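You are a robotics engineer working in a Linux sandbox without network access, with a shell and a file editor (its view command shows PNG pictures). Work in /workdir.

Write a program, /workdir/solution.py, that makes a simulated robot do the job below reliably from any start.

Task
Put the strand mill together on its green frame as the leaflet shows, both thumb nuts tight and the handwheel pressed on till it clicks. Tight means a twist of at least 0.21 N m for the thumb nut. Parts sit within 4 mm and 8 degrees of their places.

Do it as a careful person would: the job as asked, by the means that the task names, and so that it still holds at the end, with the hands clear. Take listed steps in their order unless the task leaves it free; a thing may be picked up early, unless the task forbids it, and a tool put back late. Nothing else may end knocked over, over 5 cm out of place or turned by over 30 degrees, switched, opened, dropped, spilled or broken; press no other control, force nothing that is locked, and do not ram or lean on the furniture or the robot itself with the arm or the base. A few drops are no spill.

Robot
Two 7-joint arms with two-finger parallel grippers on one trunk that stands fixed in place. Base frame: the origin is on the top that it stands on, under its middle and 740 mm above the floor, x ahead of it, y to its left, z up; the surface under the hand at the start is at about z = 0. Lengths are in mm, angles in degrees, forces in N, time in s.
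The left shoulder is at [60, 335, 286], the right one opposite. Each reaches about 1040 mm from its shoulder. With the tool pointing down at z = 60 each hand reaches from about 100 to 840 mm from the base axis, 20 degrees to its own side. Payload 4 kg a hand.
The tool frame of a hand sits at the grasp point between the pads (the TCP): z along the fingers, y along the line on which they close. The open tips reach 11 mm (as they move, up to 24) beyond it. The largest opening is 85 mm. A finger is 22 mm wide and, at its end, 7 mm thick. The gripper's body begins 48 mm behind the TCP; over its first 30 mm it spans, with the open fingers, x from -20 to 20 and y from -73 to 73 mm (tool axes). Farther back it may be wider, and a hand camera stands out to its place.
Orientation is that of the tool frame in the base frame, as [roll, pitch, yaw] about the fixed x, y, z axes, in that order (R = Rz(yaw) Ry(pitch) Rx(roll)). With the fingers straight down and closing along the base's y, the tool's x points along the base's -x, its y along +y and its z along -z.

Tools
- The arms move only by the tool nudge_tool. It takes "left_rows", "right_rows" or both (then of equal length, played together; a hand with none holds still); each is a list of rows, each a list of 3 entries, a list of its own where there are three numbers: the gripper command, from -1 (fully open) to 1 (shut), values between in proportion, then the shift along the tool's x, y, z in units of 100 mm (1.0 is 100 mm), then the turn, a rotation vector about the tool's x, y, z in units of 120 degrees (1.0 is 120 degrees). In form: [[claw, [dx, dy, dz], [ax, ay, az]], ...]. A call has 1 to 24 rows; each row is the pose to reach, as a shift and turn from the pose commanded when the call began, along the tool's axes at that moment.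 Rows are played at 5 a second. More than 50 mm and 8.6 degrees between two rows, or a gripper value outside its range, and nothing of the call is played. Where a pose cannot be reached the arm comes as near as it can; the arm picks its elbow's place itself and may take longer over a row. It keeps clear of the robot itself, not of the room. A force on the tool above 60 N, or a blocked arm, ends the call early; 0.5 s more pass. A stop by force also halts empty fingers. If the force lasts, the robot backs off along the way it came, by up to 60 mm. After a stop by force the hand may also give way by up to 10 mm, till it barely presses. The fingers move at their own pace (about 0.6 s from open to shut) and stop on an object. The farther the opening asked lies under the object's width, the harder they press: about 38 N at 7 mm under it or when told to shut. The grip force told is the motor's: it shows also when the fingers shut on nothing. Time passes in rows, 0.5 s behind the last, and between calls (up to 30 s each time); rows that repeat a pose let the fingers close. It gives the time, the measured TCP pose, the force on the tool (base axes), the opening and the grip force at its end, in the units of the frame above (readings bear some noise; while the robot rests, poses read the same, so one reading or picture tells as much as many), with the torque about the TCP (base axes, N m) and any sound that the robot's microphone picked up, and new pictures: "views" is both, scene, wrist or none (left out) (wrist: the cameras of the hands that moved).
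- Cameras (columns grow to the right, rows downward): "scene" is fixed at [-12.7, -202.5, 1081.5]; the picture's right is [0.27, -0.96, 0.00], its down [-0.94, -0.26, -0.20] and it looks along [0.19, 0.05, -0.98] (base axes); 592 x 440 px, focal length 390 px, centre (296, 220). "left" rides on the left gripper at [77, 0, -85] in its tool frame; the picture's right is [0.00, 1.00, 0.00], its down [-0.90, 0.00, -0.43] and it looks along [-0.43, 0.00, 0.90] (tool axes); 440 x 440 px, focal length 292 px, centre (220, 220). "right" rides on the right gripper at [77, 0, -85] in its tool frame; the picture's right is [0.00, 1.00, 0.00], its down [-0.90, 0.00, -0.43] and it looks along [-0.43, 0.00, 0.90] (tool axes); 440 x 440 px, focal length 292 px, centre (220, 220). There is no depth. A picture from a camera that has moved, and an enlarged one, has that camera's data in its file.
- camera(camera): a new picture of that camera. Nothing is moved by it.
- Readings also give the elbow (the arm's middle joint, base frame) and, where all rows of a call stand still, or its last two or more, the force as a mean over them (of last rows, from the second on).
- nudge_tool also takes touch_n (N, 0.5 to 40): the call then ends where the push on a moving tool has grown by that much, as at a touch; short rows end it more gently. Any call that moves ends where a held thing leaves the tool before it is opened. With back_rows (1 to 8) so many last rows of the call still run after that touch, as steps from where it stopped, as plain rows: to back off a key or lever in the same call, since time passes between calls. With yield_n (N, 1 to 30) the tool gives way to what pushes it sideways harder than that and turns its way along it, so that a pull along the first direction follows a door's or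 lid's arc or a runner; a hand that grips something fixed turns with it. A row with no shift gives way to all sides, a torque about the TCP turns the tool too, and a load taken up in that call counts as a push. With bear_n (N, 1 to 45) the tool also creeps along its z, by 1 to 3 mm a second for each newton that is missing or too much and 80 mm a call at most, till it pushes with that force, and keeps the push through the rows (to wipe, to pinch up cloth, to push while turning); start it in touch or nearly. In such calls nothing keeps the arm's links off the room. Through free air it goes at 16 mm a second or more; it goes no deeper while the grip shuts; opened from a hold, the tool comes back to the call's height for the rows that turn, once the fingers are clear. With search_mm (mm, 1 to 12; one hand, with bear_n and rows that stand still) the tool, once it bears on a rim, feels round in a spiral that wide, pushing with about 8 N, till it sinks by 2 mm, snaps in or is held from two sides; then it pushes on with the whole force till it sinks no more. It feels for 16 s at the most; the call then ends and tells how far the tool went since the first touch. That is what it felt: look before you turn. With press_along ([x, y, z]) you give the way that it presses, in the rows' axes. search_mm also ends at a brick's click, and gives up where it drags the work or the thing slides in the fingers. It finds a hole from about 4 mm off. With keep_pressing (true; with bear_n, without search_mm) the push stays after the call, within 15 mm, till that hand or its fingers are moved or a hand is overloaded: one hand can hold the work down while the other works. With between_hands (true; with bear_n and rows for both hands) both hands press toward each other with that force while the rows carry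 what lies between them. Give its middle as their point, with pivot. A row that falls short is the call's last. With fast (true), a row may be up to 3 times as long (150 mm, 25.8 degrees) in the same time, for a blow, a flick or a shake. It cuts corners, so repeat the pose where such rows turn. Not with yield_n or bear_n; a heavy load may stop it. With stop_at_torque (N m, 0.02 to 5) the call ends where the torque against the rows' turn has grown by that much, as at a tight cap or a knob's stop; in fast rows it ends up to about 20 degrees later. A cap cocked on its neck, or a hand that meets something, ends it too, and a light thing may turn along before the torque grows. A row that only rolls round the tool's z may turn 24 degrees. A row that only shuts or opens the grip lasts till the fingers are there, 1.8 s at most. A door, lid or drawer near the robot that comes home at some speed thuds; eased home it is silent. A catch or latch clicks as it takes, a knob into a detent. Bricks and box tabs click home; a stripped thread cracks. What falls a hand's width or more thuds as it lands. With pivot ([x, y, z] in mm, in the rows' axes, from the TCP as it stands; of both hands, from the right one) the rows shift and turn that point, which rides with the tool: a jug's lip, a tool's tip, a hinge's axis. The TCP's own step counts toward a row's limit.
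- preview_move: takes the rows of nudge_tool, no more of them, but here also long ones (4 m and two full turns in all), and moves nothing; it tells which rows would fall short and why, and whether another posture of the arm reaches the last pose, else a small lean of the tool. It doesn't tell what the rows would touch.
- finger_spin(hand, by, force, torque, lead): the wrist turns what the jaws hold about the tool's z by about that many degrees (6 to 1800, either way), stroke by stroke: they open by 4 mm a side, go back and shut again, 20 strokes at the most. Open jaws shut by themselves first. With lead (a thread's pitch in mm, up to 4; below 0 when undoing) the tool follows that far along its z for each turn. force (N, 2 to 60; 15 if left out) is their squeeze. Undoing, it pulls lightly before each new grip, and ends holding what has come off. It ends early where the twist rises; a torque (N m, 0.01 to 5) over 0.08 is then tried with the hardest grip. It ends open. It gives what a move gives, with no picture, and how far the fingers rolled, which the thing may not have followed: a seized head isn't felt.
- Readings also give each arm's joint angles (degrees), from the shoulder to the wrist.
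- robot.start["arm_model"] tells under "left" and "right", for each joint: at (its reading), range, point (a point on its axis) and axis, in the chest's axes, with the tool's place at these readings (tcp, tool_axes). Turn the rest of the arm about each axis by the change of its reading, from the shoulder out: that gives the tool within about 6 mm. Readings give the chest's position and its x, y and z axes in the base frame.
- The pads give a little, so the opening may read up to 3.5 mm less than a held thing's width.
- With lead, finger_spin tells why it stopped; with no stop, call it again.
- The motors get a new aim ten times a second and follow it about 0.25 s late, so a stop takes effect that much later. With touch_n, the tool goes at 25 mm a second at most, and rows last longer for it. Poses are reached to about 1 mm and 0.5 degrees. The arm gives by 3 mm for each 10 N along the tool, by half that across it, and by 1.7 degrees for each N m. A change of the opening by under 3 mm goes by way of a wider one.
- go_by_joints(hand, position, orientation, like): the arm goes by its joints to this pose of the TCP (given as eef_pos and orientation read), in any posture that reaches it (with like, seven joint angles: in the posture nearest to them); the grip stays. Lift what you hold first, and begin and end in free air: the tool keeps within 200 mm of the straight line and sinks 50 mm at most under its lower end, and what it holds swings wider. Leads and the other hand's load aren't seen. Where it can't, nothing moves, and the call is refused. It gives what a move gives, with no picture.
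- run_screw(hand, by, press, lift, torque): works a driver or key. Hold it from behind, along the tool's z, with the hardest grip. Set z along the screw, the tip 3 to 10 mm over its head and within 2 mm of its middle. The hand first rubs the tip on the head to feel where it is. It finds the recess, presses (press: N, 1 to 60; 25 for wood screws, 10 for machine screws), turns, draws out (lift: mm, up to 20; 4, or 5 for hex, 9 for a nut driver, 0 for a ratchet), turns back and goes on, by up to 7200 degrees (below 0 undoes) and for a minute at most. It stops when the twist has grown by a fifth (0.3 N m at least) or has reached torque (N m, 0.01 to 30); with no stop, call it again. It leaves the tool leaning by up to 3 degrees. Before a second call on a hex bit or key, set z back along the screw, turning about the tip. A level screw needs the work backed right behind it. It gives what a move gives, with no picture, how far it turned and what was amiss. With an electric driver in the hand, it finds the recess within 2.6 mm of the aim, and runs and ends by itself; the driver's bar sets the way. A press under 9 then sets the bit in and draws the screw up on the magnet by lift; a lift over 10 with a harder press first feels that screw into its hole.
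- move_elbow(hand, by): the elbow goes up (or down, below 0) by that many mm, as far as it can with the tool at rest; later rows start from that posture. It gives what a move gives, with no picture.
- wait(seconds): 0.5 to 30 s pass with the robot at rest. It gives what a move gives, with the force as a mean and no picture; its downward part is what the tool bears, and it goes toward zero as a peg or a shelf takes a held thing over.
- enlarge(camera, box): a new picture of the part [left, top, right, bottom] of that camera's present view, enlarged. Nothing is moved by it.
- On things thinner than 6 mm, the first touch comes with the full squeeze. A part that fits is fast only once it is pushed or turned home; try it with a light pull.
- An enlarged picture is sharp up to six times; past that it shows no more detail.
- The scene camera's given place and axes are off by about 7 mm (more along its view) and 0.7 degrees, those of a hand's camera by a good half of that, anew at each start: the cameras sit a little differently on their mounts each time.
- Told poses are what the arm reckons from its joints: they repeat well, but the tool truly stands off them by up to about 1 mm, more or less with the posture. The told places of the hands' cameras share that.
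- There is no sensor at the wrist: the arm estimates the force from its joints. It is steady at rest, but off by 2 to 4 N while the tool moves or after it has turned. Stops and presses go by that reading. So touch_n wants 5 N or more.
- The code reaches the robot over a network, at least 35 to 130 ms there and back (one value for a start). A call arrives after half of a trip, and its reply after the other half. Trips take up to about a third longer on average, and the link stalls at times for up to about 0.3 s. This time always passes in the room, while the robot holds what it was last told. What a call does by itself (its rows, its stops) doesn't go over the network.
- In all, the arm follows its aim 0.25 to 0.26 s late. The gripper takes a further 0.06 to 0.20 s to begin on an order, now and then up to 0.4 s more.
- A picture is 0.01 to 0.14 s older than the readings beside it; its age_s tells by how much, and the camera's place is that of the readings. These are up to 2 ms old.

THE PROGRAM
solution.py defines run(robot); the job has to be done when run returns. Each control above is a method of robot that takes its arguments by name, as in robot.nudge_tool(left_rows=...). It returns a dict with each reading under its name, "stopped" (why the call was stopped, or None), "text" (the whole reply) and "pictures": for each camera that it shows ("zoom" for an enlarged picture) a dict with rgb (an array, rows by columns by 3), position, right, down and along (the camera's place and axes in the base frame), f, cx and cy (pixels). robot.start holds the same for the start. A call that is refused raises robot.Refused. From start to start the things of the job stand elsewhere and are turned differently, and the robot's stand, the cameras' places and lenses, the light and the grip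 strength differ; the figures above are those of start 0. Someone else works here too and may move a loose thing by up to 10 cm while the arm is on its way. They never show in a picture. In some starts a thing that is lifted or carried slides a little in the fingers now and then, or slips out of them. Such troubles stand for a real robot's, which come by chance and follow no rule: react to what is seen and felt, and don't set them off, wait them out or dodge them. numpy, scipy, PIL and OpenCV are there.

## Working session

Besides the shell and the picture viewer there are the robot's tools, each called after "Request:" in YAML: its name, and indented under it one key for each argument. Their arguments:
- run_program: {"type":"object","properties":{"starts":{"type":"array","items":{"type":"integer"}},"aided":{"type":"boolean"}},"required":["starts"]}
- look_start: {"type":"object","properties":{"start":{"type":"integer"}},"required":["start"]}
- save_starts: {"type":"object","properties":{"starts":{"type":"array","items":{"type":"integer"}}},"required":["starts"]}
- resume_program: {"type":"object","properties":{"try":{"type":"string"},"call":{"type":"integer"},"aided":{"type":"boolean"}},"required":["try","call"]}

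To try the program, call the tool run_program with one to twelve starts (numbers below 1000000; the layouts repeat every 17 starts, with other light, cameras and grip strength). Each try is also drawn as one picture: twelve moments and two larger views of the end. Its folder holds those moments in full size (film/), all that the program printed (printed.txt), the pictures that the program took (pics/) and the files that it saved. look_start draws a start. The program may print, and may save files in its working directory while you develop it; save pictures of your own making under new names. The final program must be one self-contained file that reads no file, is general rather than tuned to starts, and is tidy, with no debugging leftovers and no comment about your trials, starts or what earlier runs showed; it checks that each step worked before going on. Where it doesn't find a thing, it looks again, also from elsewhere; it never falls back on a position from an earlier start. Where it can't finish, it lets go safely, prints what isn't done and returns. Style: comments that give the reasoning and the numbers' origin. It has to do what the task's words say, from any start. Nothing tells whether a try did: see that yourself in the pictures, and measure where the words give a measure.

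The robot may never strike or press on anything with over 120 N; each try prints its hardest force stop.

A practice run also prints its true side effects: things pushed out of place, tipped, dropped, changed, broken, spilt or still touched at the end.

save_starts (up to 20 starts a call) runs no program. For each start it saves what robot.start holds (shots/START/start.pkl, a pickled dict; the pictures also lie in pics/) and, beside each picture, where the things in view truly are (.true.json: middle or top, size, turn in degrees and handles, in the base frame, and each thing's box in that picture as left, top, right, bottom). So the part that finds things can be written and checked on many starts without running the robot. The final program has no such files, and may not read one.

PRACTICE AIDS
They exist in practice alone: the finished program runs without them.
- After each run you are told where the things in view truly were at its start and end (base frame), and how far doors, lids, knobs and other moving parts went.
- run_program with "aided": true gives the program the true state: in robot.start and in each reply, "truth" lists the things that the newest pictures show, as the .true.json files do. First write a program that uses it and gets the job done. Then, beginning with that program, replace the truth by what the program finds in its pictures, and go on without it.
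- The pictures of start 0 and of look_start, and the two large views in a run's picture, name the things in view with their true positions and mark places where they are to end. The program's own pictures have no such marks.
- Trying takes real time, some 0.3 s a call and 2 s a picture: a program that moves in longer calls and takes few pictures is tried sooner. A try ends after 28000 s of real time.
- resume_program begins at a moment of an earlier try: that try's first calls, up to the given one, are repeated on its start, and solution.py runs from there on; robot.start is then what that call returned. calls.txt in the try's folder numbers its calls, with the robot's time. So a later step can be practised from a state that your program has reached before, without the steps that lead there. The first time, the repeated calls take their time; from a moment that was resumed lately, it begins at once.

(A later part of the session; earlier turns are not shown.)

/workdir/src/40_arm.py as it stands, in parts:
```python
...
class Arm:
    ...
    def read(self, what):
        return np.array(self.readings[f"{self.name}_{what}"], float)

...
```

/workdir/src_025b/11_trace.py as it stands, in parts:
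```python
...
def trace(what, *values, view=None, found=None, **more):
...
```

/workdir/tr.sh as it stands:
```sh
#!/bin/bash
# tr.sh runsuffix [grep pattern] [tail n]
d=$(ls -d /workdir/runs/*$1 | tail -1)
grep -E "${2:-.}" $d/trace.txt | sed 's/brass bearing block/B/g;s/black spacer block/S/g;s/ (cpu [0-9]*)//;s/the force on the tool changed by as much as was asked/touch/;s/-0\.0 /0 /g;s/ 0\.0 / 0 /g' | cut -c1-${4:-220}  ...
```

```bash
cd /workdir && cat src/70_job.py
```

```text
# ---------------------------------------------------------------------------
# The job.
# ---------------------------------------------------------------------------

LIGHT_TOUCH = 7.0   # N; the force reading wanders by up to 4 N while the tool moves
FIRM_TOUCH = 12.0   # N; more than a part needs to slide down its posts
# A nut is tight from 0.21 N m on. The wrist misjudges a twist by about 0.1 N m, so the last turn goes on till
# the pads are about to slip, which is still too little to strip the thread.
SNUG, TIGHT = 0.30, 0.45
TRIES = 10          # setbacks allowed in one step


class Fitter:
    def __init__(self, robot):
        self.bench = Bench(robot)
        self.seats = leaflet_steps()

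    # -- one step -----------------------------------------------------------

    def persist(self, name, step, *arguments):
        """Keep at a step, with the hands freed after each setback. Tells whether it went through."""
        for _ in range(TRIES):
            try:
                self.free_hands()
                step(*arguments)
            except Trouble as trouble:
                print(f"{name}: {trouble}")
                trace("TROUBLE", str(trouble))
            else:
                print(f"{name}: done")
                return True
        return False

    def complete(self, seat):
        """One step of the leaflet. It takes up to four carries, and more if other parts are in the way."""
        for _ in range(8):
            if seat.part:
                return self.finish(seat)
            self.advance(seat)
        raise Trouble(f"the {seat.kind.name} does not come to lie right")

    def advance(self, seat):
        """Carry one part: into the seat if that can be done, else out of the way or to where it is easier to take."""
        bench = self.bench
        bench.find_parts()
        loose = [part for part in bench.lying() if not part.fitted]
        parts = [part for part in loose if part.kind is seat.kind]
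        if not parts:
            raise Trouble(f"no {seat.kind.name} is to be seen")
        place = (bench.frame @ seat.place)[:3, 3]
        part = min(parts, key=lambda part: (round(seat.kind.tip_over(part.pose, seat.place) / 90), not self.in_the_way(part),
                                            np.linalg.norm(part.centre - place)))
        stray = next((other for other in loose if other is not part and self.in_the_way(other)), None)
        bench.inspect(stray or part)
        planner = Planner(bench, stray or part)
        if stray:
            own = [later for later in self.seats if later.kind is stray.kind and not later.part]
            seat = min(own, key=lambda later: stray.kind.tip_over(stray.pose, later.place))
        elif plan := planner.carry(part.pose, seat.ways(bench.frame), seat.lean):
            self.take(plan)
            return self.install(plan, seat)
        plan = planner.stopover(seat)
        if not plan:
            return self.draw_out(planner)
        self.take(plan)
        self.set_down(plan.arm, plan.way)
        del plan.part.tried[-2:]

    def in_the_way(self, part):
        """Whether a part lies on the frame's base, where the growing mill would shut it in."""
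        zone = Solid((*BASE_SIZE / 2, 200), self.bench.frame)
        return Obstacles([zone]).clearance(apply(part.pose, part.kind.skin)) < 0

    def finish(self, seat):
        """Tighten the seat's part if it is a nut, and see that it sits in its place."""
        bench, part = self.bench, seat.part
        try:
            if part.kind is NUT:
                self.tighten(part, bench.frame @ seat.place)
            if not any(self.sits(part, arm) for arm in bench.close_ups(part, 3)):
                part.lose(part.centre)
                raise Trouble(f"the {part.kind.name} does not sit in its place")
        finally:
            seat.part = part if part.fitted else None
        seat.done = True

    def sits(self, part, arm):
        """Whether this hand's camera sees a fitted part within the 4 mm and 8 degrees that the task allows."""
        kind, others = part.kind, self.bench.mill(part)
        view = arm.look(part.centre, 2 * kind.radius + 30)
        # The wheel is free to turn with its roller.
        places = [part.pose @ turn(Y, roll) for roll in (range(0, 360, 10) if kind is WHEEL else [0])]
        fits = [(fit(kind.shape, place, [view], 3, (2,) * 6, others=others), place) for place in places]
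        pose, place = max(fits, key=lambda match: share_seen(kind.shape, match[0], view, others))
        trace("confirm", kind.name, inverse(part.pose) @ pose, share_seen(kind.shape, pose, view, others), view=view, found=(kind, pose), others=others)
        return share_seen(kind.shape, pose, view, others) > kind.sure - 0.1 and np.less(gap(pose, place), (4, 8)).all()

    # -- taking and setting down --------------------------------------------

    def go_to(self, arm, tools):
        """Travel to the first of these tool poses, in a posture that also serves for the rest."""
        posture = self.bench.posture_for(arm, tools, self.bench.obstacles(arm))
        if not posture:
            raise Trouble(f"the {arm.name} arm does not reach")
        self.bench.travel(arm, posture[1])

    def take(self, plan):
        arm, part, grip = plan.arm, plan.part, plan.grip
        kind, others = part.kind, self.bench.mill(part)
        trace("plan", kind.name, arm.name, grip.tool, grip.width, plan.opening, lean_of(part.pose @ grip.tool), lean_of(plan.way[-1] @ grip.tool), plan.way[-1])
        part.tried += [(arm, part.pose @ grip.tool), (arm, plan.way[-1] @ grip.tool)]
        arm.open_to(plan.opening)
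        self.go_to(arm, [backed_off(part.pose @ grip.tool, HOVER), part.pose @ grip.tool])
        # The last look is from just over the part, so that it cannot be moved unnoticed.
        for height in (HOVER - 10, 45):
            unless(arm.slide(backed_off(part.pose @ grip.tool, height), 15))
            view = arm.look(part.centre, 2 * kind.radius + 30)
            pose = fit(kind.shape, part.pose, [view], 2.5, (2, 2, 0.7, 0.5, 0.5, 2), others=others)
            trace("approach", height, pose, share_seen(kind.shape, pose, view, others), view=view, found=(kind, pose), others=others)
            if share_seen(kind.shape, pose, view, others) < 0.5 or gap(pose, part.pose)[0] > 4:
                raise Trouble(f"the {kind.name} is not seen where it lay")
            part.pose = pose
        tool = part.pose @ grip.tool
        if arm.slide(tool, 4, touch_n=LIGHT_TOUCH) and gap(arm.pose, tool)[0] > 2:
            raise Trouble(f"a finger met something beside the {kind.name}")
        arm.open_to(0)
        trace("shut", arm.width, grip.width, arm.pose, tool, arm.read("wrist_force"))
        # The pads give by up to 3.5 mm.
        if not grip.width - 4.5 < arm.width < grip.width + 2:
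            arm.open_to(plan.opening)
            raise Trouble(f"the fingers did not close squarely on the {kind.name}")
        arm.held, arm.hold, arm.pinch = part, inverse(grip.tool), arm.width
        unless(arm.slide(backed_off(tool, 25), 5, touch_n=2 * FIRM_TOUCH) or arm.slide(backed_off(tool, HOVER)))
        self.check_hold(arm)

    def draw_out(self, planner):
        """Draw a part that no grip reaches along the table. The pads cling to it better than the wood does."""
        part, way = planner.part, planner.way_out()
        if not way:
            raise Trouble(f"no finger reaches the {part.kind.name}")
        arm, (over, on, out, off) = way
        trace("draw out", arm.name, part.pose, on, out, lean_of(on))
        arm.open_to(0)
        self.go_to(arm, [over, on, out, off])
        unless(arm.slide(on @ shift(z=-12), 5, touch_n=LIGHT_TOUCH))
        arm.slide(shift(z=-4) @ on, 1, touch_n=LIGHT_TOUCH)
        trace("on", arm.pose, arm.read("wrist_force"))
        arm.push(-Z, LIGHT_TOUCH, 20, (out - on)[:3, 3])
        trace("out", arm.pose, arm.read("wrist_force"))
        part.lose(part.centre + (out - on)[:3, 3])
        unless(arm.slide(off, 12))

    def check_hold(self, arm):
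        """Measure how the part now sits in the fingers: the pads leave it free to slide and swivel between them."""
        kind = arm.held.kind
        if not arm.is_holding():
            raise Trouble(f"the {kind.name} has slipped out of the fingers")
        view, others = arm.look(apply(arm.pose @ arm.hold, kind.middle), 2 * kind.radius + 40), self.bench.mill()
        fits = [fit(kind.shape, arm.pose @ shift(x, 0, z) @ turn(Y, swivel) @ arm.hold, [view], 3, (4, 0.7, 4, 1, 6, 1),
                    arm.pose[:3, :3], others) for x, z, swivel in itertools.product((0, -6, 6), (0, -5, 5, 10), (0, -18, 18))]
        # Of fits that are about as good, the one that departs least from the last hold is believed.
        best = max(fits, key=lambda pose: share_seen(kind.shape, pose, view, others)
                   - min(sum(gap(pose, arm.pose @ arm.hold)) / 60, 0.1))
        trace("hold", inverse(arm.pose) @ best @ inverse(arm.hold), [share_seen(kind.shape, pose, view, others) for pose in (best, fits[0])], arm.width, view=view, found=(kind, best), others=others)
        if share_seen(kind.shape, best, view, others) < kind.sure - 0.12:
            raise Trouble(f"the {kind.name} has shifted in the fingers")
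        arm.hold = inverse(arm.pose) @ best
        return view

    def set_down(self, arm, way):
        """Lower the held part onto the table till it touches, let go and rise."""
        self.go_to(arm, [step @ inverse(arm.hold) for step in way])
        unless(arm.slide(shift(z=45) @ way[-1] @ inverse(arm.hold)))
        with contextlib.suppress(Trouble):      # a part that cannot be made out is set down by touch alone
            self.check_hold(arm)
        tool = way[-1] @ inverse(arm.hold)
        if not arm.slide(shift(z=5) @ tool, 4, touch_n=LIGHT_TOUCH):
            arm.slide(shift(z=-3) @ tool, 1, touch_n=LIGHT_TOUCH)
        trace("set down", arm.pose, tool, arm.read("wrist_force"))
        part, as_planned = arm.held, arm.is_holding() and gap(arm.pose, tool)[0] < 5
        self.let_go(arm, way[-1])
        if not as_planned:
            part.lose(part.centre)
        unless(arm.slide(backed_off(arm.aim, 40), 12))
        arm.withdraw()

    @staticmethod
    def let_go(arm, pose):
        arm.open_to(arm.pinch + 2 + 2 * RELEASE_GAP)
        arm.held.pose, arm.held = pose, None

    def free_hands(self):
        """After a setback, get both hands empty and back up in free air."""
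        for arm in self.bench.arms:
            if arm.held:
                arm.open_to(0)      # gives fingers that have lost their part the time to shut
                if not arm.is_holding():
                    arm.held.lose(arm.pose[:3, 3])
                    arm.held = None
            arm.withdraw()
            if arm.held:
                way = Planner(self.bench, arm.held).way_aside(arm)
                self.set_down(arm, way or [shift(z=HOVER) @ arm.held.pose, arm.held.pose])

    def let_down(self):
        """The last resort for a hand that gets nowhere: lower its part straight down till it rests, and let go."""
        for arm in self.bench.arms:
            with contextlib.suppress(Trouble):
                if arm.held:
                    arm.slide(shift(z=-arm.aim[2, 3]) @ arm.aim, 4, touch_n=LIGHT_TOUCH)
                    self.let_go(arm, arm.pose @ arm.hold)
                arm.withdraw()

    # -- fitting ------------------------------------------------------------

    def sight(self, arm, way):
        """The tool poses for a way into the mill, corrected by where this hand sees the frame from here.

        The held part is measured from the same place, so the errors of arm and camera cancel. Height and tilt
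        are known better than they can be seen from above.
        """
        bench = self.bench
        views = [self.check_hold(arm), arm.look()]
        others = [solid for part in bench.lying() for solid in part.solids()] + arm.held.kind.shape.at(arm.pose @ arm.hold)
        frame = fit(FRAME, bench.frame, views, 4, (1.5, 1.5, 0.1, 0.02, 0.02, 0.3), others=others)
        trace("sight", inverse(bench.frame) @ frame, share_seen(FRAME, frame, views[1], others), view=views[1], found=(FRAME, frame), others=others)
        # The obstacles are grown by 1.5 mm, which a part that has slid may use up.
        if not hand_fits(bench.obstacles(arm), [way[-1] @ inverse(arm.hold)], arm.pinch, -2.0):
            raise Trouble(f"the {arm.held.kind.name} has slid too far in the fingers")
        return [frame @ inverse(bench.frame) @ step @ inverse(arm.hold) for step in way]

    def install(self, plan, seat):
        arm, part, way = plan.arm, plan.part, plan.way
        if part.kind is NUT:        # it only slips over the plain end of its post
            way = [way[0], shift(z=THREAD_LENGTH) @ way[-1]]
        self.go_to(arm, [step @ inverse(arm.hold) for step in way])
        (self.press_on if part.kind is WHEEL else self.lower_in)(arm, way)
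        self.let_go(arm, way[-1])
        part.fitted, seat.part = True, part
        if part.kind is WHEEL:
            unless(arm.slide(pose_of((way[1] - way[2])[:3, 3]) @ arm.aim, 5))
        if part.kind is not NUT:
            unless(arm.slide(backed_off(arm.aim, arm.hover[2] + 25 - arm.aim[2, 3]), 12))
        if part.kind is WHEEL and not arm.has_clicked():
            part.fitted, seat.part = False, None
            raise Trouble("the handwheel has come loose again")

    def feel_in(self, arm, home, along):
        """Move the held part in till the tool is home, feeling round for the hole wherever it bears on a rim.

        The holes have under 1 mm of play, less than the arm can be aimed. Tells whether it got there.
        """
        def left():
            return (home[:3, 3] - arm.pose[:3, 3]) @ along

        arm.slide(pose_of(3 * along) @ home, 2.5, touch_n=LIGHT_TOUCH)
        for _ in range(3):
            before = left()
            trace("felt", inverse(self.bench.frame) @ arm.pose @ arm.hold, before, arm.read("wrist_force"))
            if before < 2.5 or not arm.is_holding():
                break
            arm.push(along, 10, 2, search_mm=4)
            if left() > before - 2:
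                break
        if left() >= 2.5 or not arm.is_holding():
            # The tool also stops short if the part has slid out of the fingers a little.
            place = home @ arm.hold
            self.check_hold(arm)
            home = place @ inverse(arm.hold)
        return left() < 2.5

    def lower_in(self, arm, way):
        """Lower the held part over the posts, or between them, till it sits."""
        for _ in range(3):
            over, home = self.sight(arm, way)
            unless(arm.slide(shift(z=-4) @ over, 5))
            try:
                if self.feel_in(arm, home, -Z):
                    return
            except Trouble:
                if not arm.is_holding():
                    return      # let slip on the way down, it has most likely fallen into place; that is checked next
            unless(arm.slide(shift(z=over[2, 3] - arm.aim[2, 3]) @ arm.aim, 5, touch_n=2 * FIRM_TOUCH))
        raise Trouble(f"the {arm.held.kind.name} does not go down")

    def press_on(self, arm, way):
        """Bring the held wheel down beside the roller's stub, feel its bore onto it and push till it clicks."""
        along = self.bench.frame[:3, 1]
        for _ in range(3):
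            over, beside, home = self.sight(arm, way)
            place = home @ arm.hold
            unless(arm.slide(beside, 5, touch_n=FIRM_TOUCH))
            self.check_hold(arm)
            home = place @ inverse(arm.hold)
            unless(arm.slide(pose_of(-18 * along) @ home, 3))
            arm.heard = ""
            with contextlib.suppress(Trouble):
                if self.feel_in(arm, home, along) and not arm.has_clicked():
                    arm.push(along, 20)
            if arm.has_clicked():
                return
            unless(arm.slide(pose_of((beside - arm.aim)[:3, 3] @ along * along) @ arm.aim, 3, touch_n=2 * FIRM_TOUCH)
                   or arm.slide(over, 12))
        raise Trouble("the handwheel does not click")

    def tighten(self, nut, place):
        """Run a nut that has been set on its post down the thread and tighten it."""
        arm = self.hand_round(nut)
        # Six turns take it down. The strokes leave the hand a little askew, so it is set straight every other turn.
        for _ in range(7):
            tight = arm.twirl(800, SNUG)
            self.square_up(arm, nut)
            if tight and nut.pose[2, 3] < place[2, 3] + THREAD_LENGTH / 2 + 1:
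                arm.twirl(40, TIGHT)
                nut.pose = place
                unless(arm.slide(shift(z=55) @ arm.aim, 12))
                return
            if tight:
                arm.twirl(-400, None)       # it binds before it is down: start the thread anew
                self.square_up(arm, nut)
        raise Trouble("the nut does not come tight")

    def hand_round(self, nut):
        """Have a hand's open fingers round a nut on its post. Gives that arm."""
        bench = self.bench
        arm = min(bench.arms, key=lambda arm: gap(arm.pose, nut.pose)[0])
        if gap(arm.pose, nut.pose)[0] > 70:
            for arm in bench.handiest(nut.centre):
                if bench.view_from(arm, [pose_of(nut.centre + 65 * Z, pointing_down(yaw)) for yaw in range(0, 360, 45)]):
                    break
            else:
                raise Trouble("no hand reaches the nut")
        self.square_up(arm, nut)
        return arm

    def square_up(self, arm, nut):
        """Find a nut on its post and bring the open fingers upright round it."""
        arm.open_to(42)
        view = arm.look(nut.centre, 70)
        guesses = [fit(NUT.shape, shift(z=-drop) @ nut.pose, [view], 2, (1, 1, 3, 0.2, 0.2, 0.2)) for drop in (0, -2, 2, 4)]
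        nut.pose = max(guesses, key=lambda guess: share_seen(NUT.shape, guess, view))
        trace("nut", inverse(self.bench.frame) @ nut.pose, inverse(nut.pose) @ arm.pose, share_seen(NUT.shape, nut.pose, view), view=view, found=(NUT, nut.pose))
        if share_seen(NUT.shape, nut.pose, view) < 0.6:
            nut.lose(nut.centre)
            raise Trouble("the nut is not on its post")
        # The fingertips end 3 mm over the plate when the nut is down.
        unless(arm.slide(pose_of(nut.pose[:3, 3] + (tip_reach(28) - 12) * Z, axes_along(-Z, arm.aim[:3, 0])), 8))
```

```bash
cd /workdir && for s in 24 26 29 33 38; do echo "== $s"; ./tr.sh 028_start$s 'TROUBLE' 20 200; done; grep -B6 -A8 "did not close squarely" runs/028_start24/trace.txt | cut -c1-220 | head -40; echo; grep -B6 -A8 "did not close squarely" runs/028_start26/trace.txt | cut -c1-220 | head -40
```

```text
== 24
TROUBLE the fingers did not close squarely on the thumb nut
TROUBLE the thumb nut no longer lies where it did
== 26
TROUBLE the fingers did not close squarely on the top plate
TROUBLE the top plate cannot be made out where it lay
== 29
TROUBLE stopped (left hand): the held thing left the tool; the commanded pose is now the measured one
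TROUBLE stopped (right hand): the held thing left the tool; the commanded pose is now the measured one
TROUBLE go_by_joints was refused: it found no way there; nothing moved
== 33
TROUBLE the B is not seen where it lay
TROUBLE the B no longer lies where it did
TROUBLE the silver roller is not seen where it lay
== 38
TROUBLE stopped (left hand): the held thing left the tool; the commanded pose is now the measured one
TROUBLE stopped (right hand): the held thing left the tool; the commanded pose is now the measured one
inspect thumb nut <290.0 -71.4 23.1 | -0.0 0.0 23.6> <290.2 -69.9 23.9 | 0.7 -0.6 139.3> #24 (cpu 79)
inspected <290.1 -69.9 25.0 | -0.0 0.0 -100.5> 9.66 (cpu 79)
plan thumb nut right <-0.0 -0.0 11.2 | -180.0 0.0 -165.0> 28.00 46.00 0.00 0.00 <276.0 72.0 25.0 | 0.0 0.0 -0.0> (cpu 81)
approach 90.00 <290.0 -71.0 24.9 | -0.0 0.0 -100.6> 1.00 #25 (cpu 81)
approach 45 <290.0 -70.8 24.7 | 0.0 -0.0 -100.5> 1.00 #26 (cpu 81)
shut 0.00 28.00 <289.8 -70.9 35.7 | 179.9 0.0 94.6> <290.0 -70.8 36.0 | 180.0 0.0 94.5> [0.30 0.50 0.00] (cpu 81)
TROUBLE the fingers did not close squarely on the thumb nut (cpu 81)
try 118 (cpu 81)
gone thumb nut <290.0 -70.8 24.7 | 0.0 -0.0 -100.5> #27 (cpu 81)
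search [246.91 -136.65 10.00] [32.65 30.57] [thumb nut] [thumb nut <249.8 -131.0 24.6 | 0.9 -0.2 112.9>] #28 (cpu 83)
TROUBLE the thumb nut no longer lies where it did (cpu 83)
try 123 (cpu 83)
inspect thumb nut <249.7 -131.0 24.6 | -0.0 0.0 -82.1> <249.4 -131.4 24.7 | 1.0 -1.1 -178.7> #29 (cpu 84)
inspect thumb nut <249.7 -131.0 24.6 | -0.0 0.0 -82.1> <249.5 -130.7 24.9 | 0.7 -0.2 148.5> #30 (cpu 85)
inspected <249.3 -131.2 25.0 | -0.0 0.0 -47.2> 9.54 (cpu 85)

inspect top plate <130.1 -151.1 -2.0 | 0.0 -0.0 164.6> <130.2 -148.1 -0.1 | -0.1 -0.2 164.6> #100 (cpu 169)
inspected <130.3 -148.2 0.0 | -0.0 0.0 164.5> -0.41 (cpu 169)
plan top plate left <0.0 0.0 33.1 | 180.0 0.0 90.0> 14.00 32.00 0.00 0.00 <270.1 -40.4 95.0 | 0.0 0.0 -179.9> (cpu 169)
approach 90.00 <130.9 -147.8 -0.5 | -0.3 -0.1 164.5> 0.95 #101 (cpu 169)
approach 45 <128.1 -146.9 -0.2 | -0.2 -0.2 164.7> 0.54 #102 (cpu 169)
shut 0.00 14.00 <128.2 -147.6 33.0 | 179.7 0.2 -105.2> <128.2 -147.1 32.9 | 179.8 0.2 -105.3> [-0.10 0.70 0.60] (cpu 169)
TROUBLE the fingers did not close squarely on the top plate (cpu 169)
try 380 (cpu 169)
inspect top plate <128.1 -146.9 -0.2 | -0.2 -0.2 164.7> None #103 (cpu 170)
inspect top plate <128.1 -146.9 -0.2 | -0.2 -0.2 164.7> None #104 (cpu 170)
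inspect top plate <128.1 -146.9 -0.2 | -0.2 -0.2 164.7> None #105 (cpu 171)
TROUBLE the top plate cannot be made out where it lay (cpu 171)
try 389 (cpu 171)
search [95.93 -500.11 10.00] [130.81 16.94] [top plate] None #106 (cpu 177)
search [122.51 -92.41 10.00] [164.36 67.79] [top plate] [top plate <122.7 -91.6 -1.3 | -0.2 -0.8 168.1>] #107 (cpu 183)
```

```bash
cd /workdir && python3 - <<'E'
import glob,re,collections
d=collections.defaultdict(list)
for f in sorted(glob.glob('runs/02[5-8]_*/trace.txt')):
    kind=None
    L=open(f).read().split('\n')
    for i,l in enumerate(L):
        m=re.match(r'plan (.*?) (left|right) ',l)
        if m: kind=m.group(1)
        m=re.match(r'approach \S+ <.*> (\S+) #',l)
        if m: d[kind].append((float(m.group(1)),f.split('/')[1]))
for k,v in d.items():
    v.sort(); print(k,len(v),[(a,b[0:3]+b[9:]) for a,b in v[:9]])
E
grep -B8 -A8 "found no way" runs/028_start29/trace.txt | cut -c1-200;  grep -B5 -A8 "silver roller is not seen" runs/028_start33/trace.txt | cut -c1-200
```

```text
thumb nut 173 [(0.47, '02618'), (0.77, '02512'), (0.8, '0259'), (0.81, '02511'), (0.83, '02623'), (0.84, '02512'), (0.84, '0259'), (0.86, '02828'), (0.88, '02511')]
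brass bearing block 318 [(0.01, '0256'), (0.19, '02833'), (0.23, '02516'), (0.64, '02832'), (0.71, '02513'), (0.8, '02513'), (0.82, '02513'), (0.83, '02513'), (0.83, '02513')]
silver roller 63 [(0.34, '02833'), (0.79, '02620'), (0.79, '02831'), (0.79, '02831'), (0.81, '0258'), (0.82, '02512'), (0.82, '02829'), (0.83, '02514'), (0.83, '02620')]
black spacer block 178 [(0.73, '02623'), (0.78, '02623'), (0.91, '02515'), (0.92, '02515'), (0.92, '0258'), (0.92, '02622'), (0.93, '02513'), (0.93, '0258'), (0.94, '02513')]
white roller 62 [(0.71, '02826'), (0.74, '02620'), (0.76, '02619'), (0.76, '02620'), (0.76, '02825'), (0.76, '02825'), (0.76, '02832'), (0.77, '02829'), (0.79, '02832')]
top plate 66 [(0.54, '02826'), (0.89, '02622'), (0.89, '02828'), (0.89, '02831'), (0.9, '02514'), (0.9, '02828'), (0.9, '02831'), (0.9, '02833'), (0.91, '02510')]
handwheel 76 [(0.57, '02627'), (0.66, '02511'), (0.66, '02627'), (0.67, '02627'), (0.68, '02627'), (0.71, '0250'), (0.71, '0259'), (0.71, '02627'), (0.72, '0250')]
inspect thumb nut <90.9 75.0 3.2 | -180.0 0.0 -114.8> <90.2 74.7 -1.0 | 179.4 0.1 177.6> #137 (cpu 200)
inspect thumb nut <90.9 75.0 3.2 | -180.0 0.0 -114.8> <90.5 74.8 1.4 | -179.6 -0.4 -0.4> #138 (cpu 201)
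inspected <90.1 74.9 0.0 | -180.0 0.0 -27.1> 0.35 (cpu 201)
plan thumb nut left <7.3 -12.7 -23.0 | 0.0 60.0 120.0> 28.00 46.00 60.00 30.00 <396.0 19.5 13.7 | -90.0 -30.0 0.0> (cpu 204)
approach 90.00 <91.0 75.0 -0.2 | -179.9 -0.0 -27.1> 0.95 #139 (cpu 205)
approach 45 <90.9 74.6 -0.2 | -179.8 -0.0 -27.5> 0.98 #140 (cpu 205)
shut 27.80 28.00 <103.5 82.7 22.8 | 179.7 -59.8 -147.2> <103.2 82.4 22.8 | 179.9 -59.8 -147.5> [1.50 0.40 -1.00] (cpu 205)
hold <-0.1 -0.5 0.2 | -0.1 -0.3 -0.0> [0.95 0.95] 27.80 #141 (cpu 207)
TROUBLE go_by_joints was refused: it found no way there; nothing moved (cpu 208)
try 510 (cpu 208)
hold <0.1 -0.0 0.1 | -0.1 -0.4 -0.0> [0.90 0.90] 27.80 #142 (cpu 210)
set down <402.9 -2.4 28.5 | 180.0 29.2 -60.3> <403.3 -1.8 28.7 | -179.9 29.3 -60.1> [-0.80 -0.60 2.00] (cpu 210)
inspect thumb nut <392.2 18.5 13.7 | -90.0 -30.0 30.0> <392.3 17.8 16.2 | 89.7 -0.4 -149.2> #143 (cpu 211)
inspect thumb nut <392.2 18.5 13.7 | -90.0 -30.0 30.0> <392.3 18.0 16.5 | 90.7 -0.6 -149.5> #144 (cpu 212)
inspected <392.3 17.9 13.7 | -90.0 0.0 30.6> 2.49 (cpu 212)
plan thumb nut right <0.0 -16.5 -5.3 | -90.0 90.0 0.0> 28.00 46.00 0.00 0.00 <399.8 5.5 13.7 | -90.0 -0.0 -150.0> (cpu 215)
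approach 90.00 <390.6 18.1 14.2 | -90.0 0.0 30.3> 0.99 #145 (cpu 215)
inspect silver roller <256.3 -186.4 26.9 | -0.0 0.0 -1.2> <255.7 -212.2 31.7 | 179.8 -1.9 178.5> #56 (cpu 124)
inspect silver roller <256.3 -186.4 26.9 | -0.0 0.0 -1.2> <256.2 -196.7 32.5 | 0.5 2.9 -1.3> #57 (cpu 125)
inspected <255.7 -204.0 25.0 | 0.0 0.0 -1.4> 8.64 (cpu 125)
plan silver roller left <0.0 0.0 12.4 | 180.0 -0.0 -90.0> 30.00 48.00 0.00 0.00 <270.2 9.6 49.0 | 0.0 0.0 0.1> (cpu 126)
approach 90.00 <255.6 -203.9 24.5 | -0.8 -0.0 -1.2> 0.34 #58 (cpu 126)
TROUBLE the silver roller is not seen where it lay (cpu 126)
try 234 (cpu 126)
inspect silver roller <255.7 -204.0 25.0 | 0.0 0.0 -1.4> <255.3 -212.4 31.6 | 0.1 2.9 -1.5> #59 (cpu 127)
inspect silver roller <255.7 -204.0 25.0 | 0.0 0.0 -1.4> <255.9 -212.5 31.8 | 0.1 2.6 -1.4> #60 (cpu 128)
inspected <255.6 -212.5 31.9 | 0.0 0.0 -1.5> 16.85 (cpu 128)
plan silver roller left <0.0 0.0 12.4 | 180.0 0.0 90.0> 30.00 48.00 0.00 0.00 <270.2 9.6 49.0 | 0.0 0.0 0.1> (cpu 128)
approach 90.00 <255.5 -212.3 31.9 | 0.0 0.0 -1.4> 0.88 #61 (cpu 129)
approach 45 <255.7 -212.2 32.0 | 0.1 0.0 -1.4> 0.88 #62 (cpu 129)
shut 29.60 30.00 <255.3 -212.0 44.5 | -179.7 -0.1 88.6> <255.8 -212.2 44.4 | -180.0 -0.1 88.6> [-1.80 -0.90 -1.90] (cpu 129)
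```

```bash
cd /workdir && cat ed.py && ls shots | head -30 && ls shots/0 shots/0/pics && python3 -c "
import json,glob
d=json.load(open(glob.glob('shots/0/pics/*scene*.true.json')[0]))
for t in (d if isinstance(d,list) else d.get('things',d)): print(str(t)[:250])
" && ls runs/028_start24 | head -20 && ls runs/028_start24/pics | head -30
```

```text
def rep(f,*pairs):
    import glob
    f=glob.glob('/workdir/src/%s*.py'%f)[0] if '/' not in f else f
    s=open(f).read()
    for a,b in zip(pairs[::2],pairs[1::2]):
        assert s.count(a)==1,(s.count(a),a)
        s=s.replace(a,b)
    open(f,'w').write(s)
def cut(f,a,b,new):
    import glob
    f=glob.glob('/workdir/src/%s*.py'%f)[0] if '/' not in f else f
    s=open(f).read();assert s.count(a)==1,(s.count(a),a)
    i=s.index(a);j=s.index(b,i+1) if b else len(s)
    open(f,'w').write(s[:i]+new+s[j:])
0
1
10
11
12
13
14
15
16
2
3
4
5
6
7
8
9
shots/0:
pics
start.pkl

shots/0/pics:
000_left.json
000_left.png
000_left.true.json
000_right.json
000_right.png
000_right.true.json
000_scene.json
000_scene.png
000_scene.true.json
{'name': 'brass bearing block', 'centre': [46.0, -202.0, 8.0], 'size': [18.0, 66.0, 15.0], 'yaw': 177.0, 'tilt': 0, 'foot_top_z': [0.0, 15.0], 'box': [292, 273, 318, 287]}
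{'name': 'black spacer block', 'centre': [195.0, 176.0, 26.0], 'size': [18.0, 66.0, 31.0], 'yaw': -56.0, 'tilt': 0, 'foot_top_z': [10.0, 41.0], 'box': [181, 178, 197, 205]}
{'name': 'brass bearing block', 'centre': [239.0, 246.0, 18.0], 'size': [18.0, 66.0, 15.0], 'yaw': -90.0, 'tilt': 180, 'foot_top_z': [10.0, 25.0], 'box': [164, 160, 179, 184]}
{'name': 'brass bearing block', 'centre': [364.0, 187.0, 18.0], 'size': [18.0, 66.0, 15.0], 'yaw': -52.0, 'tilt': 0, 'foot_top_z': [10.0, 25.0], 'box': [198, 126, 212, 149]}
{'name': 'black spacer block', 'centre': [154.0, -3.0, 16.0], 'size': [18.0, 66.0, 31.0], 'yaw': -136.0, 'tilt': 0, 'foot_top_z': [0.0, 31.0], 'box': [234, 213, 258, 232]}
{'name': 'brass bearing block', 'centre': [339.0, 247.0, 18.0], 'size': [18.0, 66.0, 15.0], 'yaw': -90.0, 'tilt': 180, 'foot_top_z': [10.0, 25.0], 'box': [175, 128, 189, 152]}
{'name': 'top plate', 'centre': [400.0, -76.0, 15.0], 'size': [164.0, 66.0, 29.0], 'yaw': -91.0, 'tilt': 0, 'foot_top_z': [0.0, 29.0], 'box': [265, 133, 325, 169]}
{'name': 'silver grooved roller', 'centre': [224.0, -351.0, 32.0], 'size': [30.0, 30.0, 182.0], 'yaw': 4.0, 'tilt': 90, 'foot_top_z': [17.0, 47.0], 'box': [342, 219, 408, 241]}
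{'name': 'white grooved roller', 'centre': [291.0, -341.0, 32.0], 'size': [30.0, 30.0, 164.0], 'yaw': -3.0, 'tilt': 90, 'foot_top_z': [17.0, 47.0], 'box': [347, 196, 407, 217]}
{'name': 'thumb nut', 'centre': [321.0, -145.0, 18.0], 'size': [28.0, 28.0, 15.0], 'yaw': 176.0, 'tilt': 0, 'foot_top_z': [10.0, 25.0], 'box': [306, 175, 316, 185]}
{'name': 'thumb nut', 'centre': [411.0, -206.0, 8.0], 'size': [28.0, 28.0, 15.0], 'yaw': 73.0, 'tilt': 0, 'foot_top_z': [0.0, 15.0], 'box': [334, 152, 344, 163]}
{'name': 'red handwheel', 'centre': [368.0, -429.0, 38.0], 'size': [56.0, 56.0, 38.0], 'yaw': -179.0, 'tilt': 90, 'foot_top_z': [9.0, 67.0], 'box': [405, 177, 420, 197]}
{'name': 'mill leaflet', 'centre': [581.0, -108.0, 133.0], 'size': [420.0, 193.0, 265.0], 'yaw': -81.0, 'tilt': 0, 'foot_top_z': [0.0, 265.0], 'box': [243, 13, 409, 135]}
{'name': 'block board', 'centre': [289.0, 176.0, 5.0], 'size': [200.0, 190.0, 10.0], 'yaw': -90.0, 'tilt': 0, 'foot_top_z': [0.0, 10.0], 'box': [158, 126, 243, 203]}
{'name': 'roller board', 'centre': [299.0, -351.0, 17.0], 'size': [220.0, 200.0, 34.0], 'yaw': -89.0, 'tilt': 0, 'foot_top_z': [0.0, 34.0], 'box': [333, 165, 424, 249]}
calls.txt
film
film.png
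pics
printed.txt
solution.py
state_0.pkl
state_118.pkl
state_123.pkl
state_204.pkl
state_235.pkl
state_272.pkl
state_299.pkl
state_326.pkl
state_358.pkl
state_389.pkl
state_418.pkl
state_447.pkl
state_489.pkl
state_531.pkl
000_left.json
000_left.png
000_right.json
000_right.png
000_scene.json
000_scene.png
008_left.json
008_left.png
011_left.json
011_left.png
013_left.json
013_left.png
018_right.json
018_right.png
021_right.json
021_right.png
023_right.json
023_right.png
026_zoom.json
026_zoom.png
028_zoom.json
028_zoom.png
031_zoom.json
031_zoom.png
033_zoom.json
033_zoom.png
036_zoom.json
036_zoom.png
039_zoom.json
039_zoom.png
```

```bash
cd /workdir && python3 - <<'E'
import json,glob,numpy as np,cv2,re
tiles=[]
for s in range(17):
    t=json.load(open(f'shots/{s}/pics/000_scene.true.json'))
    t=t if isinstance(t,list) else t.get('things',t)
    L=[x for x in t if 'leaflet' in x['name']]
    print(s,[(x['name'],x['centre'],x['yaw']) for x in L])
    l=[x for x in L if x['name']=='mill leaflet'][0]
    a=np.radians(l['yaw']); u=np.array([np.cos(a),np.sin(a),0]); n=np.array([-u[1],u[0],0])
    if n[0]<0: n=-n
    if u[1]>0: u=-u
    c=np.array(l['centre'])*[1,1,0]
    P=np.array([c-210*u+[0,0,265],c+210*u+[0,0,265],c+210*u-96*n,c-210*u-96*n])
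    best=None
    for r in glob.glob('runs/02[5-8]_start*'):
        if int(r.split('start')[1])%17!=s: continue
        for j in glob.glob(r+'/pics/*_left.json')+glob.glob(r+'/pics/*_right.json')+glob.glob(r+'/pics/*_scene.json'):
            d=json.load(open(j))
            if 'position' not in d: continue
            R=np.array([d['right'],d['down'],d['along']]); q=(P-d['position'])@R.T
            if q[:,2].min()<30: continue
            px=q[:,:2]/q[:,2:]*d['f']+[d['cx'],d['cy']]
            inside=((px>-10)&(px<[2*d['cx']+10,2*d['cy']+10])).all()
            ar=cv2.contourArea(px.astype(np.float32))
            if inside and (best is None or ar>best[0]): best=(ar,j,px)
    if best is None: tiles.append(np.zeros((280,420,3),np.uint8)); continue
    im=cv2.imread(best[1].replace('.json','.png'))
    H=cv2.getPerspectiveTransform(best[2].astype(np.float32),np.float32([[0,0],[420,0],[420,280],[0,280]]))
    w=cv2.warpPerspective(im,H,(420,280),flags=cv2.INTER_CUBIC); cv2.putText(w,str(s),(3,20),0,.7,(0,0,255),2); tiles.append(w)
tiles+= [np.zeros_like(tiles[0])]*3
cv2.imwrite('tmp/leaflets.png',np.vstack([np.hstack(tiles[i:i+4]) for i in range(0,20,4)]))
E
```

```text
0 [('mill leaflet', [581.0, -108.0, 133.0], -81.0)]
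1 [('mill leaflet', [549.0, 132.0, 133.0], -90.0)]
2 [('mill leaflet', [590.0, 69.0, 133.0], -80.0)]
3 [('mill leaflet', [537.0, -210.0, 133.0], -86.0)]
4 [('mill leaflet', [555.0, -89.0, 133.0], -93.0)]
5 [('mill leaflet', [537.0, 48.0, 133.0], -79.0)]
6 []Traceback (most recent call last):
  File "<stdin>", line 8, in <module>
IndexError: list index out of range
```

View /workdir/tmp/leaflets.png

```text
The path /workdir/tmp/leaflets.png does not exist. Please provide a valid path.
```

```bash
cd /workdir && python3 - <<'E'
import json,glob,numpy as np,cv2,re
tiles=[]
for s in range(17):
    L=[]
    for f in glob.glob(f'shots/{s}/pics/*.true.json'):
        t=json.load(open(f))
        t=t if isinstance(t,list) else t.get('things',t)
        L+=[x for x in t if 'leaflet' in x['name']]
    print(s,{(x['name'],tuple(x['centre']),x['yaw']) for x in L})
    L=[x for x in L if x['name']=='mill leaflet']
    if not L: tiles.append(np.zeros((280,420,3),np.uint8)); continue
    l=L[0]
    a=np.radians(l['yaw']); u=np.array([np.cos(a),np.sin(a),0]); n=np.array([-u[1],u[0],0])
    if n[0]<0: n=-n
    if u[1]>0: u=-u
    c=np.array(l['centre'])*[1,1,0]
    P=np.array([c-210*u+[0,0,265],c+210*u+[0,0,265],c+210*u-96*n,c-210*u-96*n])
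    best=None
    for r in glob.glob('runs/02[5-8]_start*'):
        if int(re.match(r'\d+',r.split('start')[1]).group())%17!=s: continue
        for j in glob.glob(r+'/pics/*_left.json')+glob.glob(r+'/pics/*_right.json')+glob.glob(r+'/pics/*_scene.json'):
            d=json.load(open(j))
            if 'position' not in d: continue
            R=np.array([d['right'],d['down'],d['along']]); q=(P-d['position'])@R.T
            if q[:,2].min()<30: continue
            px=q[:,:2]/q[:,2:]*d['f']+[d['cx'],d['cy']]
            inside=((px>-25)&(px<[2*d['cx']+25,2*d['cy']+25])).all()
            ar=cv2.contourArea(px.astype(np.float32))
            if inside and (best is None or ar>best[0]): best=(ar,j,px)
    if best is None: tiles.append(np.zeros((280,420,3),np.uint8)); continue
    im=cv2.imread(best[1].replace('.json','.png'))
    H=cv2.getPerspectiveTransform(best[2].astype(np.float32),np.float32([[0,0],[420,0],[420,280],[0,280]]))
    w=cv2.warpPerspective(im,H,(420,280),flags=cv2.INTER_CUBIC); cv2.putText(w,str(s),(3,20),0,.7,(0,0,255),2); tiles.append(w)
tiles+= [np.zeros_like(tiles[0])]*3
cv2.imwrite('tmp/leaflets.png',np.vstack([np.hstack(tiles[i:i+4]) for i in range(0,20,4)]))
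E
```

```text
0 {('mill leaflet', (581.0, -108.0, 133.0), -81.0)}
1 {('mill leaflet', (549.0, 132.0, 133.0), -90.0)}
2 {('mill leaflet', (590.0, 69.0, 133.0), -80.0)}
3 {('mill leaflet', (537.0, -210.0, 133.0), -86.0)}
4 {('mill leaflet', (555.0, -89.0, 133.0), -93.0)}
5 {('mill leaflet', (537.0, 48.0, 133.0), -79.0)}
6 set()
7 {('mill leaflet', (624.0, -70.0, 133.0), -87.0)}
8 {('mill leaflet', (603.0, -53.0, 133.0), -95.0)}
9 {('mill leaflet', (606.0, -72.0, 133.0), -86.0)}
10 {('mill leaflet', (601.0, 188.0, 133.0), -93.0)}
11 {('mill leaflet', (605.0, -94.0, 133.0), -86.0)}
12 {('mill leaflet', (609.0, 31.0, 133.0), -94.0)}
13 {('mill leaflet', (565.0, -8.0, 133.0), -86.0)}
14 {('mill leaflet', (608.0, -1.0, 133.0), -92.0)}
15 {('mill leaflet', (609.0, -54.0, 133.0), -95.0)}
16 {('mill leaflet', (563.0, 20.0, 133.0), -89.0)}
```

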